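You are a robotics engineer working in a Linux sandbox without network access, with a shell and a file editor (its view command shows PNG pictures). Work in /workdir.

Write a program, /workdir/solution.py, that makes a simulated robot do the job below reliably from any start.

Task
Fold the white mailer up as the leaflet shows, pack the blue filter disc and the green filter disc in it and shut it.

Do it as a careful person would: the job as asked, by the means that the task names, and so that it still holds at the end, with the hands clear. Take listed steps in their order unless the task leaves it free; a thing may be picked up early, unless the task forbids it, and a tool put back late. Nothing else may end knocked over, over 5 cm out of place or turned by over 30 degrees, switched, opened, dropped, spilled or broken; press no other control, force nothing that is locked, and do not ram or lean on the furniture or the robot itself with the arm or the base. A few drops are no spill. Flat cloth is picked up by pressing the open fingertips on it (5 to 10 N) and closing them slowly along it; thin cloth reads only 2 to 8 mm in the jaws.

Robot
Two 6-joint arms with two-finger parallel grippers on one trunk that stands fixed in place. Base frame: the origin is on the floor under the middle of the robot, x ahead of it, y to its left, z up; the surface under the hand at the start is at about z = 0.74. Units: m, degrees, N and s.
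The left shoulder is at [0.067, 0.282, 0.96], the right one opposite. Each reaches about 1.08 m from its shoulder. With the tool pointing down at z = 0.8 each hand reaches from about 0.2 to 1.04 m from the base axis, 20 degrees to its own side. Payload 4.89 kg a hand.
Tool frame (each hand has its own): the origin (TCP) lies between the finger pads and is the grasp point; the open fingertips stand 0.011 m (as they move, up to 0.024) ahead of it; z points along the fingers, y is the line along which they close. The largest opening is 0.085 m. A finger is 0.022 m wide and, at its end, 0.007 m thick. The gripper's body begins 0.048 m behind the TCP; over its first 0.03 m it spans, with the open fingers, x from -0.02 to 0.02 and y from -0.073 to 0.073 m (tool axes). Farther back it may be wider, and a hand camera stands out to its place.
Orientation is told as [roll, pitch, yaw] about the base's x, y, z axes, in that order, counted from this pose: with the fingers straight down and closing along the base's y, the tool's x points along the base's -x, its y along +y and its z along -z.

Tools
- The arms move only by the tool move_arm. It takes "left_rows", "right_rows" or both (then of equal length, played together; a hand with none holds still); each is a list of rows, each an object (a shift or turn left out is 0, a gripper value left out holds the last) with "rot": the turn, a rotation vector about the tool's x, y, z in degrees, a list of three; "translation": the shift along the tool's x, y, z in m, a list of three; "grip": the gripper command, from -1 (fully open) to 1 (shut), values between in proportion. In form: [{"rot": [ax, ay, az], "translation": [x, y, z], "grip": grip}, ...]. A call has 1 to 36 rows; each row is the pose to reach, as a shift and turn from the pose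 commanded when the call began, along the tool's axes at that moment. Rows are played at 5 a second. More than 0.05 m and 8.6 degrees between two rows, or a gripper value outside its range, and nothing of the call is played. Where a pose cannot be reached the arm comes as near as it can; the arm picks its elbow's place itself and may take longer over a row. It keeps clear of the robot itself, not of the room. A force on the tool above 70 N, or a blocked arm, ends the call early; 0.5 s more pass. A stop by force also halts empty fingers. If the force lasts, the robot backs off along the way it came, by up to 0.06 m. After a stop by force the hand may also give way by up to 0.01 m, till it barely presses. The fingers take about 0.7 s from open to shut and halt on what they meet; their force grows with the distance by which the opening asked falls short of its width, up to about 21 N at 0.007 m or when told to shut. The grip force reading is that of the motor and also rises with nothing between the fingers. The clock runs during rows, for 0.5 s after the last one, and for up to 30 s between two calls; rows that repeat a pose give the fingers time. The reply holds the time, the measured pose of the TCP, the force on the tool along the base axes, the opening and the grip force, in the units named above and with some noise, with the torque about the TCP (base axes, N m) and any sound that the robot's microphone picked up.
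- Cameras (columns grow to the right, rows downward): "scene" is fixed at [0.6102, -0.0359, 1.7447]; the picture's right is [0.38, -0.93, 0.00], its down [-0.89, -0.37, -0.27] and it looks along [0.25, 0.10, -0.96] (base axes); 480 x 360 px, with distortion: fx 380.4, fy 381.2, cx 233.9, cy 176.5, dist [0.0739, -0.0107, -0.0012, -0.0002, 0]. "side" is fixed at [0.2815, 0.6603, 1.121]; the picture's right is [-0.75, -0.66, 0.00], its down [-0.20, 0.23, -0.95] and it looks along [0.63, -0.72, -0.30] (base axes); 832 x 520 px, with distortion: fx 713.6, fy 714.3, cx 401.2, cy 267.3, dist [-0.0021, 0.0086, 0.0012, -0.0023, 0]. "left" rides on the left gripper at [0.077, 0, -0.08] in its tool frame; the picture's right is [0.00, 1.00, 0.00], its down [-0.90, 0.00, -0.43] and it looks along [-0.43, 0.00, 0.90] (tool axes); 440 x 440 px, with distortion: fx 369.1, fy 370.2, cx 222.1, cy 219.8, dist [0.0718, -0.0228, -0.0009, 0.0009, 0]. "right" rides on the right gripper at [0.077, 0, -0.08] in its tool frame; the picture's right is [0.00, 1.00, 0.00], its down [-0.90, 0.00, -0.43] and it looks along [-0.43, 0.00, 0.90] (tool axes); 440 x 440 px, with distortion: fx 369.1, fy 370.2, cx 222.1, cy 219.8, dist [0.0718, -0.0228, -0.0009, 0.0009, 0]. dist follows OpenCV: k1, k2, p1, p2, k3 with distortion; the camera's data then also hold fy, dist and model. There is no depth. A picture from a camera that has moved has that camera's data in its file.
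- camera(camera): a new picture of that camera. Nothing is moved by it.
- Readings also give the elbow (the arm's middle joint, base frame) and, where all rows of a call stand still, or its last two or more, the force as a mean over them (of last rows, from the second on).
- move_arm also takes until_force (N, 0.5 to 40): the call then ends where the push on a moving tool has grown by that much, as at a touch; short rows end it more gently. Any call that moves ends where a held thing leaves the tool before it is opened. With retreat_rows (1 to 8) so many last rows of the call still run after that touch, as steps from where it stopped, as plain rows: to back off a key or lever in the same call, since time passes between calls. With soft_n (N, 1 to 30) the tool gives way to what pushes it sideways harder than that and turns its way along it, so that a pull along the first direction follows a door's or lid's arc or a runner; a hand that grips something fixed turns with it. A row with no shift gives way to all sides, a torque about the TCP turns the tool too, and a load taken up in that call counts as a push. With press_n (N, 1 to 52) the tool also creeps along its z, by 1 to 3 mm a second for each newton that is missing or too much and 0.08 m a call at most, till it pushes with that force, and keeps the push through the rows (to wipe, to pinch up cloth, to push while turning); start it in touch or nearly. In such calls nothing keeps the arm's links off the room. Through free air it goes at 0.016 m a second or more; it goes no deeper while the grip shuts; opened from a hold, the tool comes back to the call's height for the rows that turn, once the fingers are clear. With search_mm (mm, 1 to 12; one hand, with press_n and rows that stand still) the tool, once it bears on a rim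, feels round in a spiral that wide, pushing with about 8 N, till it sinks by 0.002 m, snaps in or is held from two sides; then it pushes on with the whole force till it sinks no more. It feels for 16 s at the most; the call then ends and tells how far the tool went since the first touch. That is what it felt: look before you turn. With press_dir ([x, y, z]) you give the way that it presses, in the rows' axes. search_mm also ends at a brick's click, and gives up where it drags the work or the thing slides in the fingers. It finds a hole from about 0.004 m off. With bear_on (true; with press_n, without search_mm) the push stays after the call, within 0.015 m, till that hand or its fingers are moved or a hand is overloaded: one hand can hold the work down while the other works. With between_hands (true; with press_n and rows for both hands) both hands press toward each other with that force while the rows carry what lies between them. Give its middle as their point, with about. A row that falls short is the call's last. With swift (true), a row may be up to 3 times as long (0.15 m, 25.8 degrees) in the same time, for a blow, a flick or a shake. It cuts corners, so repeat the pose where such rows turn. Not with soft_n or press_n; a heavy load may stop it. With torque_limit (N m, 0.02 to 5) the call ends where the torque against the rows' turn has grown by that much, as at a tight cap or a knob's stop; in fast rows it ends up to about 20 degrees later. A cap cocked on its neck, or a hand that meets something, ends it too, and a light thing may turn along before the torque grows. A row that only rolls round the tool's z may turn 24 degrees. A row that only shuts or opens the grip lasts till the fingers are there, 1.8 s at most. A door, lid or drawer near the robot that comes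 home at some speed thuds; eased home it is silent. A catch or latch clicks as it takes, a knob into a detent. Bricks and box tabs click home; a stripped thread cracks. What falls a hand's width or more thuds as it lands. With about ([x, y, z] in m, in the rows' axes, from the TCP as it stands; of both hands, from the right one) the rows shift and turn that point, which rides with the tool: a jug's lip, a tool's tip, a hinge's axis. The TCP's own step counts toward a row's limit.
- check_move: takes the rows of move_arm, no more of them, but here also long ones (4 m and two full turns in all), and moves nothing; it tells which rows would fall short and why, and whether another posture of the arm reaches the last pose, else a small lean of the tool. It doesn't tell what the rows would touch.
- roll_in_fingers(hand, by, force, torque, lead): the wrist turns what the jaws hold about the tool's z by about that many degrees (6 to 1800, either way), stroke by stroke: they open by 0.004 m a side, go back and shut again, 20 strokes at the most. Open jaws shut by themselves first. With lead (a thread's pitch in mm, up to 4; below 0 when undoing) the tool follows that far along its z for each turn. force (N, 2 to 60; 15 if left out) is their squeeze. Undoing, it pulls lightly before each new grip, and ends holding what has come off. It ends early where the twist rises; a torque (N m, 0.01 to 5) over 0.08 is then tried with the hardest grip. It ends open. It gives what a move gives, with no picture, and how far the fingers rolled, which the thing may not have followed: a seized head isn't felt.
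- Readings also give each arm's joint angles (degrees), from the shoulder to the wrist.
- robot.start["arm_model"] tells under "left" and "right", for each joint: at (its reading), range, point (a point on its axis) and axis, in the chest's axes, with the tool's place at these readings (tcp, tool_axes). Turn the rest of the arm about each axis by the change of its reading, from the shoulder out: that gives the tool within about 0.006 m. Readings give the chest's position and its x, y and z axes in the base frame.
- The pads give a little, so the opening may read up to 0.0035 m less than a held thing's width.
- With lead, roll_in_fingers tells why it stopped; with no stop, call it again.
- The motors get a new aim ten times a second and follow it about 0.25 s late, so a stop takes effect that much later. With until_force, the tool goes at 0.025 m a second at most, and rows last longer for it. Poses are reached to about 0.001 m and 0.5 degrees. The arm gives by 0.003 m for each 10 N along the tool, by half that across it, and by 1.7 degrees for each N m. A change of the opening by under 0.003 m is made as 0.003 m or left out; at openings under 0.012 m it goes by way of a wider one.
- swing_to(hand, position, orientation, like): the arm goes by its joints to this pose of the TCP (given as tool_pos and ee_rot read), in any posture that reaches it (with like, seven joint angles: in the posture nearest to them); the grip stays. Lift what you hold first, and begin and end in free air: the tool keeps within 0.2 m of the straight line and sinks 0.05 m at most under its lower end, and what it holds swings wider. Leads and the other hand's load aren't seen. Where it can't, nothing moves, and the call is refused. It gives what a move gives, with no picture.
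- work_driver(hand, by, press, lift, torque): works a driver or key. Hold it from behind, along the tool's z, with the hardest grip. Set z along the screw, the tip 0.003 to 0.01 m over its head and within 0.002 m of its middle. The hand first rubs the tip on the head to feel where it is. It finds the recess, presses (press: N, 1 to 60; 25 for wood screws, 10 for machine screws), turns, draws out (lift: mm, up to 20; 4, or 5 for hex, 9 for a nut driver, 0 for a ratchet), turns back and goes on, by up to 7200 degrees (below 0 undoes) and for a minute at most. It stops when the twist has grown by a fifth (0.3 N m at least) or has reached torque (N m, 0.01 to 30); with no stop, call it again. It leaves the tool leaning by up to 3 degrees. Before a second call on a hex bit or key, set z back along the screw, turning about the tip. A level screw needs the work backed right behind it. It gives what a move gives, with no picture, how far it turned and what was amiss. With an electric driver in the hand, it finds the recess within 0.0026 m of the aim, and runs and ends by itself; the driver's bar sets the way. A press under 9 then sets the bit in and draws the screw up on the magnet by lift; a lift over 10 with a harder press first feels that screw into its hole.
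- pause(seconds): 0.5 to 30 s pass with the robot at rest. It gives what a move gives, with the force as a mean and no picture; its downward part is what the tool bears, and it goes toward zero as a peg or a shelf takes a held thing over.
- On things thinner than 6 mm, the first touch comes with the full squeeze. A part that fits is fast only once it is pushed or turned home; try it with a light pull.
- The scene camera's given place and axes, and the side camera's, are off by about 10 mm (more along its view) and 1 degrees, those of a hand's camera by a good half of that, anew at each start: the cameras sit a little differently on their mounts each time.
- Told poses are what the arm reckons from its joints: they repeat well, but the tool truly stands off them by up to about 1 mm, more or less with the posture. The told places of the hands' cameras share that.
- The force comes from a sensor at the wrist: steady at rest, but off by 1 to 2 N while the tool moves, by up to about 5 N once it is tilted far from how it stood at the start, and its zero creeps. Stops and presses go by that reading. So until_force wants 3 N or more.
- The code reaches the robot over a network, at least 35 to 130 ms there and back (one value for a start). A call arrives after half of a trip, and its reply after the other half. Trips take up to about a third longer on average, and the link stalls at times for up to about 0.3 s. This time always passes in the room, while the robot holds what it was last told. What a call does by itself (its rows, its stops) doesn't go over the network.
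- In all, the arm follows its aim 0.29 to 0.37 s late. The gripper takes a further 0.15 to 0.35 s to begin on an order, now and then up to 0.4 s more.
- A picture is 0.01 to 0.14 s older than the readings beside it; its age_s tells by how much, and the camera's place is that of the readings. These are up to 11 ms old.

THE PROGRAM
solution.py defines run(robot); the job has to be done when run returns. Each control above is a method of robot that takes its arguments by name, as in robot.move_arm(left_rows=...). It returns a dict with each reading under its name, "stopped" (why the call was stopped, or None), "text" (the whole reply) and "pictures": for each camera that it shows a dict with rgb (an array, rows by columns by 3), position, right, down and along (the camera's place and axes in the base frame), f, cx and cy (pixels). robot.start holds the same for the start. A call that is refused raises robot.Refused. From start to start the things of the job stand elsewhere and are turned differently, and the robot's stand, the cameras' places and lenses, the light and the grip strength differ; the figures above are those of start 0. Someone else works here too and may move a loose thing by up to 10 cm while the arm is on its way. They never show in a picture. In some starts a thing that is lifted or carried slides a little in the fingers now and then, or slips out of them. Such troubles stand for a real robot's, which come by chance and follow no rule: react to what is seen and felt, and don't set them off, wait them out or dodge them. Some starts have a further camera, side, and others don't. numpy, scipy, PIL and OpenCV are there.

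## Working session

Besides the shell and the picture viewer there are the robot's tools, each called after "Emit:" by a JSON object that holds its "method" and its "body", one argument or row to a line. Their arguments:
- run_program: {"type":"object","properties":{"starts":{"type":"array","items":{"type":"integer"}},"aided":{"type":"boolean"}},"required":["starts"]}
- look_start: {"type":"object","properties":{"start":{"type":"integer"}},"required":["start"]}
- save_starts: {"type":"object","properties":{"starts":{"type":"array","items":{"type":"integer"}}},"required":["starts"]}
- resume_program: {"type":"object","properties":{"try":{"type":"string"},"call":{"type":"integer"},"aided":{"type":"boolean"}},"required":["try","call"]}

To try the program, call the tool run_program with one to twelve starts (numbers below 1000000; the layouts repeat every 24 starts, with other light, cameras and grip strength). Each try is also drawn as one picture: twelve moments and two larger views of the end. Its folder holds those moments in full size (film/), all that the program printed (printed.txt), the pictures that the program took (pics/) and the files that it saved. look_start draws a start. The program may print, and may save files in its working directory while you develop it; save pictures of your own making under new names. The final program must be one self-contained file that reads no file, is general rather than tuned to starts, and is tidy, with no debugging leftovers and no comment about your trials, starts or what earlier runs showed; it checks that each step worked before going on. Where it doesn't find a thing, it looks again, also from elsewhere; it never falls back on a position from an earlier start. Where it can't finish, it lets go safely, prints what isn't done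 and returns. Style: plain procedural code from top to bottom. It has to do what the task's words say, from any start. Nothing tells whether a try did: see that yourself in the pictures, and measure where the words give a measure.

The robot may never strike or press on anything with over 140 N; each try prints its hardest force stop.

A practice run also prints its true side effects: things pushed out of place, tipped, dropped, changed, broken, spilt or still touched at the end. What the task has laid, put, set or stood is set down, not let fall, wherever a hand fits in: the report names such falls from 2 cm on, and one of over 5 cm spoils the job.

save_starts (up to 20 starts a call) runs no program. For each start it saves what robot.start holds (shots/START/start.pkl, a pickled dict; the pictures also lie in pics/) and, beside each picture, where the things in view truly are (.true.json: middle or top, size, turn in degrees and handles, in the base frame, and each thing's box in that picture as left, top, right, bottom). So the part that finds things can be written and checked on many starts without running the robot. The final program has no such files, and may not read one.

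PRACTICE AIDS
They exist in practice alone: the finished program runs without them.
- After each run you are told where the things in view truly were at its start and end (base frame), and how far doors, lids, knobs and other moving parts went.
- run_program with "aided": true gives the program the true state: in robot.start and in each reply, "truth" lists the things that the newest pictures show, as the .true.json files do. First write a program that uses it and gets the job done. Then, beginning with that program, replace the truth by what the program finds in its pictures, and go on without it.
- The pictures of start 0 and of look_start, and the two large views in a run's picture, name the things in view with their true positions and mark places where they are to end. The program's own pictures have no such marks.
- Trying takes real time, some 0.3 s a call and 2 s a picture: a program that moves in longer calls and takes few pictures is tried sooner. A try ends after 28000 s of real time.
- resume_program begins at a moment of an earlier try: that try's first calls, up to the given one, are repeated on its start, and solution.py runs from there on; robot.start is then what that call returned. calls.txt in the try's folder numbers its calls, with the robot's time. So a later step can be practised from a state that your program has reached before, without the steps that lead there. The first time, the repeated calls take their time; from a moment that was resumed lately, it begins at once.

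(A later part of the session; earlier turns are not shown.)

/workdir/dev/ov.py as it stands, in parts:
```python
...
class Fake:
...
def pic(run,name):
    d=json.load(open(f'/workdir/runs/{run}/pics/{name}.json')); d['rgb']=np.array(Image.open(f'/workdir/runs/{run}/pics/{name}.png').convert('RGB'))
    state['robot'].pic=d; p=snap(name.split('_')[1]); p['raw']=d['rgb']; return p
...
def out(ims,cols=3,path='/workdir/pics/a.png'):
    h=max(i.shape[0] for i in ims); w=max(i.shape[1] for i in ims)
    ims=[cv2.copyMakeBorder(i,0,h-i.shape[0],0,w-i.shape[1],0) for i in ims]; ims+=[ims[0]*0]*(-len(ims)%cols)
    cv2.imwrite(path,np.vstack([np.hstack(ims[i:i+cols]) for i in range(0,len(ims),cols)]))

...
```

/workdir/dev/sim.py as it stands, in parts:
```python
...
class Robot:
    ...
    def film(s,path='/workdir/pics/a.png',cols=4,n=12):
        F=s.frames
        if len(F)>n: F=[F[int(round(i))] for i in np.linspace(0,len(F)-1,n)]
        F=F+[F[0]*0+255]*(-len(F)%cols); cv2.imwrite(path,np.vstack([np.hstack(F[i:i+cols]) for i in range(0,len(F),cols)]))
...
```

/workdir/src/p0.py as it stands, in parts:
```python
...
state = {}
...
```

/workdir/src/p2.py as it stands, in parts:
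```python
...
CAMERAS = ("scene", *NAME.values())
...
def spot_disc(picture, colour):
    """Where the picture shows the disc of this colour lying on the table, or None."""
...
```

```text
truly, parts that move: white mailer right front ear turns from 90 (shut) to 0 (open) degrees: -0 at the start, -76.2 to 166.6 on the way, 89.4 at the end; white mailer left inner wall turns from 90 (shut) to 0 (open) degrees: -0 at the start, -0 to 99.4 on the way, 85.8 at the end; white mailer right inner wall turns from 90 (shut) to 0 (open) degrees: -0 at the start, -0 to 110.5 on the way, 86.1 at the end; white mailer left wall top turns from 90 (shut) to 0 (open) degrees: -0 at the start, -0 to 99.5 on the way, 93.5 at the end; white mailer left front ear turns from 90 (shut) to 0 (open) degrees: -0 at the start, -76.2 to 167.5 on the way, 89.4 at the end; white mailer right wall top turns from 90 (shut) to 0 (open) degrees: -0 at the start, -1 to 96.8 on the way, 93.2 at the end; white mailer left outer wall turns from 90 (shut) to 0 (open) degrees: -0 at the start, -0 to 90.3 on the way, 89.6 at the end; white mailer right outer wall turns from 90 (shut) to 0 (open) degrees: -0 at the start, -1.1 to 90.4 on the way, 89.6 at the end
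The mailer is folded, packed and shut.

start 10022: the program ran to its end; ended at 637 s after 331 calls; force stops 0; side effects: none; picture: runs/041_start10022/film.png
truly, at the start (base frame, m): white mailer middle [0.851, -0.139, 0.741], turned 95.0 degrees; blue filter disc middle [0.676, 0.078, 0.749], turned 97.0 degrees; white mailer inside top [0.847, -0.139, 0.743], turned 95.0 degrees; green filter disc middle [0.667, -0.366, 0.749], turned -50.0 degrees; white mailer left lid wing middle [0.696, -0.247, 0.741], turned to 0.0 degrees (shut 90.0, open 0.0); white mailer left back ear middle [0.779, -0.248, 0.741], turned to 0.0 degrees (shut 90.0, open 0.0); white mailer right lid wing middle [0.679, -0.058, 0.741], turned to 0.0 degrees (shut 90.0, open 0.0); white mailer left inner wall middle [0.867, -0.322, 0.741], turned to -0.0 degrees (shut 90.0, open 0.0); white mailer left wall top middle [0.864, -0.288, 0.741], turned to -0.0 degrees (shut 90.0, open 0.0); white mailer right back ear middle [0.761, -0.043, 0.741], turned to 0.0 degrees (shut 90.0, open 0.0); white mailer tuck flap middle [0.61, -0.159, 0.741], turned to -0.0 degrees (shut 90.0, open 0.0); white mailer left outer wall middle [0.861, -0.253, 0.741], turned to -0.0 degrees (shut 90.0, open 0.0); white mailer lid middle [0.687, -0.153, 0.741], turned to -0.0 degrees (shut 90.0, open 0.0); white mailer right inner wall middle [0.836, 0.045, 0.741], turned to -0.0 degrees (shut 90.0, open 0.0); white mailer back wall middle [0.768, -0.146, 0.741], turned to -0.0 degrees (shut 90.0, open 0.0); white mailer right wall top middle [0.839, 0.011, 0.741], turned to -0.0 degrees (shut 90.0, open 0.0)
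truly, at the end (base frame, m): white mailer middle [0.622, 0.117, 0.741], turned -90.0 degrees; blue filter disc middle [0.614, 0.154, 0.752], turned 112.0 degrees; white mailer inside top [0.626, 0.117, 0.743], turned -90.0 degrees; green filter disc middle [0.636, 0.099, 0.752], turned -80.0 degrees; white mailer left wall top middle [0.621, 0.198, 0.804], turned to 92.9 degrees (shut 90.0, open 0.0); white mailer left outer wall middle [0.621, 0.201, 0.773], turned to 89.6 degrees (shut 90.0, open 0.0); white mailer left front ear middle [0.592, 0.197, 0.772], turned to 89.4 degrees (shut 90.0, open 0.0); white mailer left lid wing middle [0.623, 0.189, 0.779], turned to 89.8 degrees (shut 90.0, open 0.0); white mailer left inner wall middle [0.621, 0.194, 0.774], turned to 86.4 degrees (shut 90.0, open 0.0); white mailer left back ear middle [0.65, 0.198, 0.771], turned to 89.5 degrees (shut 90.0, open 0.0); white mailer lid middle [0.622, 0.117, 0.802], turned to 91.5 degrees (shut 90.0, open 0.0); white mailer front wall middle [0.57, 0.117, 0.773], turned to 89.2 degrees (shut 90.0, open 0.0); white mailer tuck flap middle [0.573, 0.117, 0.772], turned to 88.1 degrees (shut 90.0, open 0.0); white mailer back wall middle [0.673, 0.118, 0.773], turned to 91.2 degrees (shut 90.0, open 0.0); white mailer right wall top middle [0.622, 0.037, 0.804], turned to 93.0 degrees (shut 90.0, open 0.0); white mailer right outer wall middle [0.622, 0.034, 0.773], turned to 89.6 degrees (shut 90.0, open 0.0)
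truly, parts that move: white mailer left lid wing turns from 90 (shut) to 0 (open) degrees: 0 at the start, -12.4 to 166.5 on the way, 89.8 at the end; white mailer left back ear turns from 90 (shut) to 0 (open) degrees: 0 at the start, -73.7 to 163.6 on the way, 89.5 at the end; white mailer right lid wing turns from 90 (shut) to 0 (open) degrees: 0 at the start, 0 to 165.5 on the way, 89.6 at the end; white mailer left inner wall turns from 90 (shut) to 0 (open) degrees: -0 at the start, -0 to 108.8 on the way, 86.4 at the end; white mailer left wall top turns from 90 (shut) to 0 (open) degrees: -0 at the start, -0 to 99.5 on the way, 92.9 at the end; white mailer right back ear turns from 90 (shut) to 0 (open) degrees: 0 at the start, -73.7 to 164 on the way, 89.5 at the end; white mailer tuck flap turns from 90 (shut) to 0 (open) degrees: -0 at the start, -0 to 121 on the way, 88.1 at the end; white mailer left outer wall turns from 90 (shut) to 0 (open) degrees: -0 at the start, -0 to 90.4 on the way, 89.6 at the end
The mailer is folded, packed and shut.

start 11012: the program ran to its end; ended at 602 s after 312 calls; force stops 0; side effects: none; picture: runs/041_start11012/film.png
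truly, at the start (base frame, m): white mailer middle [0.87, -0.033, 0.741], turned 80.0 degrees; blue filter disc middle [0.878, 0.249, 0.749], turned -180.0 degrees; white mailer inside top [0.866, -0.032, 0.743], turned 80.0 degrees; green filter disc middle [0.967, -0.303, 0.749], turned -60.0 degrees; white mailer left lid wing middle [0.691, -0.097, 0.741], turned to 0.0 degrees (shut 90.0, open 0.0); white mailer left back ear middle [0.771, -0.119, 0.741], turned to 0.0 degrees (shut 90.0, open 0.0); white mailer left inner wall middle [0.836, -0.214, 0.741], turned to -0.0 degrees (shut 90.0, open 0.0); white mailer right lid wing middle [0.726, 0.09, 0.741], turned to 0.0 degrees (shut 90.0, open 0.0); white mailer left wall top middle [0.843, -0.181, 0.741], turned to -0.0 degrees (shut 90.0, open 0.0); white mailer left outer wall middle [0.849, -0.146, 0.741], turned to -0.0 degrees (shut 90.0, open 0.0); white mailer right back ear middle [0.808, 0.082, 0.741], turned to 0.0 degrees (shut 90.0, open 0.0); white mailer right inner wall middle [0.903, 0.148, 0.741], turned to -0.0 degrees (shut 90.0, open 0.0); white mailer lid middle [0.708, -0.003, 0.741], turned to -0.0 degrees (shut 90.0, open 0.0); white mailer tuck flap middle [0.632, 0.011, 0.741], turned to -0.0 degrees (shut 90.0, open 0.0); white mailer right wall top middle [0.897, 0.114, 0.741], turned to -0.0 degrees (shut 90.0, open 0.0); white mailer back wall middle [0.788, -0.018, 0.741], turned to -0.0 degrees (shut 90.0, open 0.0)
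truly, at the end (base frame, m): white mailer middle [0.724, 0.118, 0.741], turned -91.0 degrees; blue filter disc middle [0.716, 0.158, 0.752], turned -168.0 degrees; white mailer inside top [0.728, 0.118, 0.743], turned -91.0 degrees; green filter disc middle [0.74, 0.097, 0.752], turned -90.0 degrees; white mailer left wall top middle [0.725, 0.199, 0.804], turned to 92.9 degrees (shut 90.0, open 0.0); white mailer left outer wall middle [0.725, 0.202, 0.773], turned to 89.6 degrees (shut 90.0, open 0.0); white mailer left front ear middle [0.695, 0.199, 0.772], turned to 89.4 degrees (shut 90.0, open 0.0); white mailer left lid wing middle [0.726, 0.191, 0.779], turned to 89.0 degrees (shut 90.0, open 0.0); white mailer left inner wall middle [0.725, 0.195, 0.774], turned to 86.4 degrees (shut 90.0, open 0.0); white mailer left back ear middle [0.753, 0.198, 0.771], turned to 89.5 degrees (shut 90.0, open 0.0); white mailer lid middle [0.724, 0.118, 0.802], turned to 91.1 degrees (shut 90.0, open 0.0); white mailer front wall middle [0.672, 0.119, 0.773], turned to 89.2 degrees (shut 90.0, open 0.0); white mailer tuck flap middle [0.675, 0.119, 0.772], turned to 88.5 degrees (shut 90.0, open 0.0); white mailer back wall middle [0.775, 0.118, 0.773], turned to 91.2 degrees (shut 90.0, open 0.0); white mailer right wall top middle [0.723, 0.038, 0.804], turned to 93.1 degrees (shut 90.0, open 0.0); white mailer right outer wall middle [0.723, 0.035, 0.773], turned to 89.6 degrees (shut 90.0, open 0.0)
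truly, parts that move: white mailer left lid wing turns from 90 (shut) to 0 (open) degrees: 0 at the start, -12.7 to 165.8 on the way, 89 at the end; white mailer left back ear turns from 90 (shut) to 0 (open) degrees: 0 at the start, -69 to 162.8 on the way, 89.5 at the end; white mailer left inner wall turns from 90 (shut) to 0 (open) degrees: -0 at the start, -0 to 109 on the way, 86.4 at the end; white mailer right lid wing turns from 90 (shut) to 0 (open) degrees: 0 at the start, -0.1 to 165.6 on the way, 89.5 at the end; white mailer left wall top turns from 90 (shut) to 0 (open) degrees: -0 at the start, -0 to 99.5 on the way, 92.9 at the end; white mailer left outer wall turns from 90 (shut) to 0 (open) degrees: -0 at the start, -2.3 to 90.4 on the way, 89.6 at the end; white mailer right back ear turns from 90 (shut) to 0 (open) degrees: 0 at the start, -69 to 163.5 on the way, 89.5 at the end; white mailer right inner wall turns from 90 (shut) to 0 (open) degrees: -0 at the start, -0 to 109.5 on the way, 86.2 at the end
The mailer is folded, packed and shut.

start 12010: the program ran to its end; ended at 580 s after 308 calls; force stops 0; side effects: none; picture: runs/041_start12010/film.png
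truly, at the start (base frame, m): white mailer middle [0.79, 0.001, 0.741], turned 36.0 degrees; blue filter disc middle [0.938, 0.267, 0.749], turned 165.0 degrees; white mailer inside top [0.788, 0.004, 0.743], turned 36.0 degrees; green filter disc middle [0.8, -0.248, 0.749], turned -44.0 degrees; white mailer left inner wall middle [0.642, -0.108, 0.741], turned to -0.0 degrees (shut 90.0, open 0.0); white mailer left wall top middle [0.669, -0.088, 0.741], turned to -0.0 degrees (shut 90.0, open 0.0); white mailer left outer wall middle [0.697, -0.067, 0.741], turned to -0.0 degrees (shut 90.0, open 0.0); white mailer left front ear middle [0.756, -0.125, 0.741], turned to -0.0 degrees (shut 90.0, open 0.0); white mailer left back ear middle [0.659, 0.006, 0.741], turned to 0.0 degrees (shut 90.0, open 0.0)
truly, at the end (base frame, m): white mailer middle [0.623, 0.118, 0.741], turned -90.0 degrees; blue filter disc middle [0.615, 0.157, 0.752], turned 179.0 degrees; white mailer inside top [0.627, 0.118, 0.743], turned -90.0 degrees; green filter disc middle [0.639, 0.096, 0.752], turned -74.0 degrees; white mailer left wall top middle [0.622, 0.198, 0.804], turned to 93.2 degrees (shut 90.0, open 0.0); white mailer left outer wall middle [0.622, 0.201, 0.773], turned to 89.6 degrees (shut 90.0, open 0.0); white mailer left front ear middle [0.593, 0.198, 0.772], turned to 89.4 degrees (shut 90.0, open 0.0); white mailer left lid wing middle [0.623, 0.19, 0.779], turned to 89.3 degrees (shut 90.0, open 0.0); white mailer left inner wall middle [0.622, 0.194, 0.773], turned to 86.2 degrees (shut 90.0, open 0.0); white mailer left back ear middle [0.65, 0.198, 0.771], turned to 89.5 degrees (shut 90.0, open 0.0); white mailer lid middle [0.623, 0.118, 0.802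], turned to 91.5 degrees (shut 90.0, open 0.0); white mailer front wall middle [0.571, 0.117, 0.773], turned to 89.3 degrees (shut 90.0, open 0.0); white mailer tuck flap middle [0.574, 0.117, 0.772], turned to 88.1 degrees (shut 90.0, open 0.0); white mailer back wall middle [0.673, 0.118, 0.773], turned to 91.1 degrees (shut 90.0, open 0.0); white mailer right wall top middle [0.623, 0.038, 0.804], turned to 93.0 degrees (shut 90.0, open 0.0); white mailer right outer wall middle [0.623, 0.034, 0.773], turned to 89.6 degrees (shut 90.0, open 0.0)
truly, parts that move: white mailer left inner wall turns from 90 (shut) to 0 (open) degrees: -0 at the start, -0 to 110 on the way, 86.2 at the end; white mailer left wall top turns from 90 (shut) to 0 (open) degrees: -0 at the start, -0 to 99.4 on the way, 93.2 at the end; white mailer left outer wall turns from 90 (shut) to 0 (open) degrees: -0 at the start, -0.4 to 90.4 on the way, 89.6 at the end; white mailer left front ear turns from 90 (shut) to 0 (open) degrees: -0 at the start, -74.5 to 166.3 on the way, 89.4 at the end; white mailer left back ear turns from 90 (shut) to 0 (open) degrees: 0 at the start, -70.2 to 164.4 on the way, 89.5 at the end; white mailer tuck flap turns from 90 (shut) to 0 (open) degrees: -0 at the start, -0 to 120.2 on the way, 88.1 at the end; white mailer lid turns from 90 (shut) to 0 (open) degrees: -0 at the start, -1.9 to 91.5 on the way, 91.5 at the end; white mailer right lid wing turns from 90 (shut) to 0 (open) degrees: 0 at the start, 0 to 166.2 on the way, 89.5 at the end
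The mailer is folded, packed and shut.
```

```bash
cd /workdir && cmp solution.py dev/final_v1.py && ls runs/041_start4013 runs/041_start4013/film | tr '\n' ' '; echo; python - <<'E'
import glob,cv2,numpy as np
ims=[]
for d in sorted(glob.glob('runs/041_*'),key=lambda d:int(d.split('start')[1])):
    L=sorted(glob.glob(d+'/pics/*_left.png'))[-1]
    a=cv2.resize(cv2.imread(L),(240,240)); f=cv2.imread(d+'/film.png')[400:600,960:1280]
    f=cv2.resize(f[:,25:295],(324,240)); im=np.hstack([f,a]); cv2.putText(im,d.split('start')[1],(4,232),0,.7,(0,255,255),2); ims.append(im)
    C=[l.split() for l in open(d+'/calls.txt')]
    s=''.join('c' if c[-1]=='camera' else 'm' for c in C)
    print(d[9:],'picks',s.count('mcmcmmmm'),'scene pictures',len(glob.glob(d+'/pics/*_scene.png')),'looks',s.count('mccm'))
cv2.imwrite('pics/a.png',np.vstack([np.hstack(ims[i:i+3]) for i in range(0,12,3)]))
E
```

```text
runs/041_start4013: calls.txt film film.png pics printed.txt solution.py  runs/041_start4013/film: 00_0s.png 01_25s.png 02_47s.png 03_80s.png 04_107s.png 05_141s.png 06_203s.png 07_252s.png 08_350s.png 09_488s.png 10_545s.png 11_628s.png 
start1009 picks 3 scene pictures 5 looks 14
start2018 picks 3 scene pictures 7 looks 14
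start3003 picks 2 scene pictures 5 looks 14
start4013 picks 4 scene pictures 7 looks 15
start5022 picks 3 scene pictures 5 looks 14
start6007 picks 3 scene pictures 5 looks 15
start7016 picks 4 scene pictures 5 looks 14
start8025 picks 3 scene pictures 5 looks 14
start9011 picks 3 scene pictures 5 looks 14
start10022 picks 3 scene pictures 11 looks 14
start11012 picks 3 scene pictures 7 looks 14
start12010 picks 2 scene pictures 7 looks 15
```

View /workdir/pics/a.png

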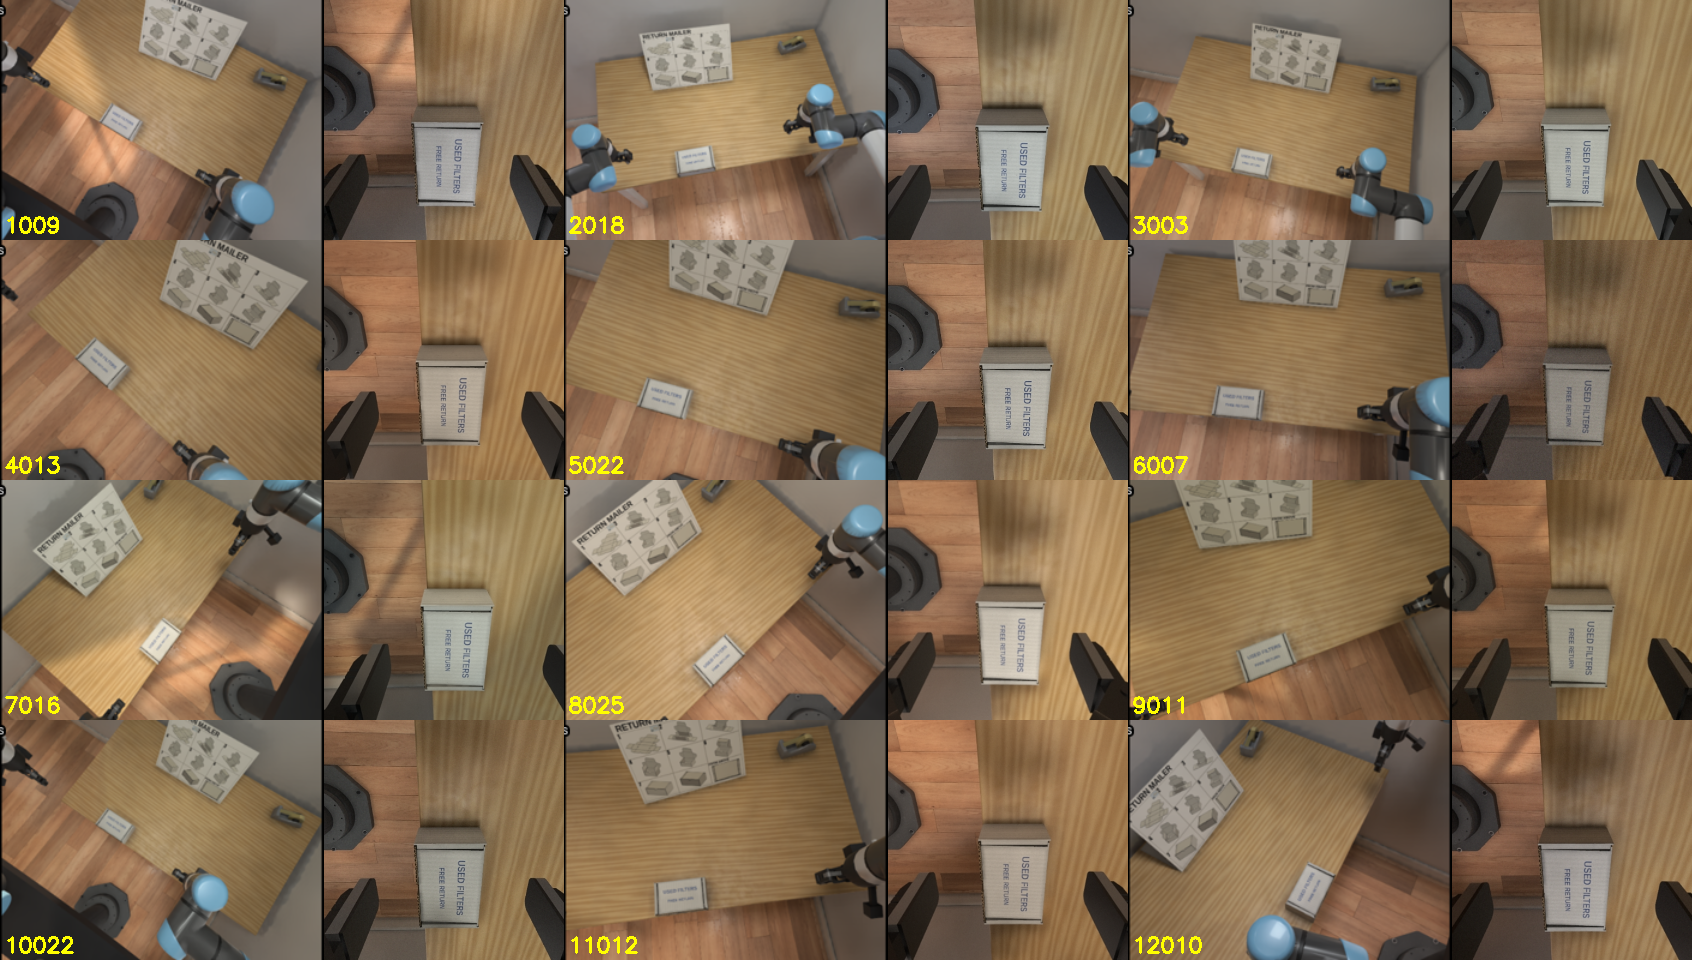

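```bash
cd /workdir && python - <<'E'
import glob,re
for d in sorted(glob.glob('runs/041_*'),key=lambda d:int(d.split('start')[1])):
    C=[l.split() for l in open(d+'/calls.txt')]
    P=iter(sorted(f.split('/')[-1] for f in glob.glob(d+'/pics/*.png') if not f.split('/')[-1].startswith('000')))
    s=''.join(next(P)[4].upper() if c[-1]=='camera' else 'm' for c in C)
    picks=[(m.group(1),m.start()) for m in re.finditer(r'(?<=m)([LR])m\1m{4}',s)]
    print(d[9:],'set aside',[h for h,i in picks if i<150],'packed',[h for h,i in picks if i>=150],'fingertip slides',len(re.findall('LRm{6}LR',s[picks[-2][1]:picks[-1][1]+40])))
E
cmp solution.py runs/041_start1009/solution.py && echo same
```

```text
start1009 set aside ['L'] packed ['L', 'R'] fingertip slides 1
start2018 set aside ['L'] packed ['L', 'R'] fingertip slides 1
start3003 set aside [] packed ['L', 'R'] fingertip slides 1
start4013 set aside ['L', 'L'] packed ['L', 'R'] fingertip slides 1
start5022 set aside ['L'] packed ['L', 'R'] fingertip slides 1
start6007 set aside ['L'] packed ['L', 'R'] fingertip slides 1
start7016 set aside ['L', 'L'] packed ['L', 'R'] fingertip slides 1
start8025 set aside ['L'] packed ['L', 'R'] fingertip slides 1
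start9011 set aside ['L'] packed ['L', 'R'] fingertip slides 1
start10022 set aside ['L'] packed ['L', 'R'] fingertip slides 1
start11012 set aside ['L'] packed ['L', 'R'] fingertip slides 1
start12010 set aside [] packed ['L', 'R'] fingertip slides 1
same
```

```bash
cd /workdir && python - <<'E'
exec(open('/workdir/dev/ov.py').read())
import re
ims=[]
for run in ('041_start4013','041_start7016'):
    d='runs/'+run
    C=[l.split() for l in open(d+'/calls.txt')]
    P=iter(sorted(f.split('/')[-1] for f in glob.glob(d+'/pics/*.png') if not f.split('/')[-1].startswith('000')))
    names=[next(P) if c[-1]=='camera' else None for c in C]
    s=''.join(n[4].upper() if n else 'm' for n in names)
    print(run,s[:80]); print(' '.join('%s%.0f'%(s[i],float(C[i][1])) for i in range(20,56)))
    state.update(robot=Fake(),white={c:np.array([185.,178,166]) for c in CAMERAS},mount={c:np.zeros(6) for c in CAMERAS})
    for m in list(re.finditer(r'(?<=m)([LR])m\1m{4}',s))[:3]:
        p=pic(run,names[m.start()][:-4]); print('  pick at call',m.start()+1,spot_disc(pic(run,names[m.start()+2][:-4]),'blue')); ims.append(cv2.resize(p['raw'][...,::-1],(260,260)))
out(ims,6)
E
```

```text
041_start4013 SmLRmLRmLRmLRmSmmmmmmmmLmLmmmmLmmmmLmLmmmmmmmmmmmmSLRmmSLRmmSLRmmSLRmmmmmmmmmmmm
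m28 m30 m32 L32 m33 L33 m35 m38 m39 m41 L41 m43 m46 m47 m51 L51 m52 L52 m53 m55 m57 m58 m61 m63 m64 m65 m67 m70 m73 m74 S74 L74 R74 m80 m82 S82
  pick at call 24 [907.8 202.4]
  pick at call 36 [934.9 157.1]
  pick at call 216 [932.3 412.5]
041_start7016 SmLRmLRmLRmLRmSmmmmmmmmLmLmmmmLmmmmLmLmmmmmmmmmmmmSLRmmSLRmmmmmmmmmmmmLRmmmmmmmm
m29 m31 m33 L33 m35 L35 m36 m39 m40 m42 L42 m44 m45 m46 m48 L48 m50 L50 m51 m53 m55 m56 m58 m60 m61 m63 m64 m67 m70 m71 S71 L71 R71 m76 m78 S78
  pick at call 24 [794.9 310.9]
  pick at call 36 [797.7 329.2]
  pick at call 209 [803.5 421.1]
```

View /workdir/pics/a.png

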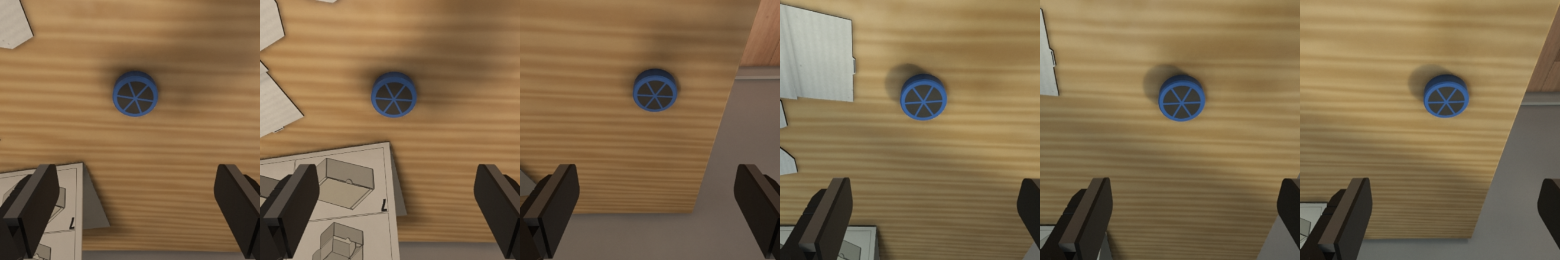

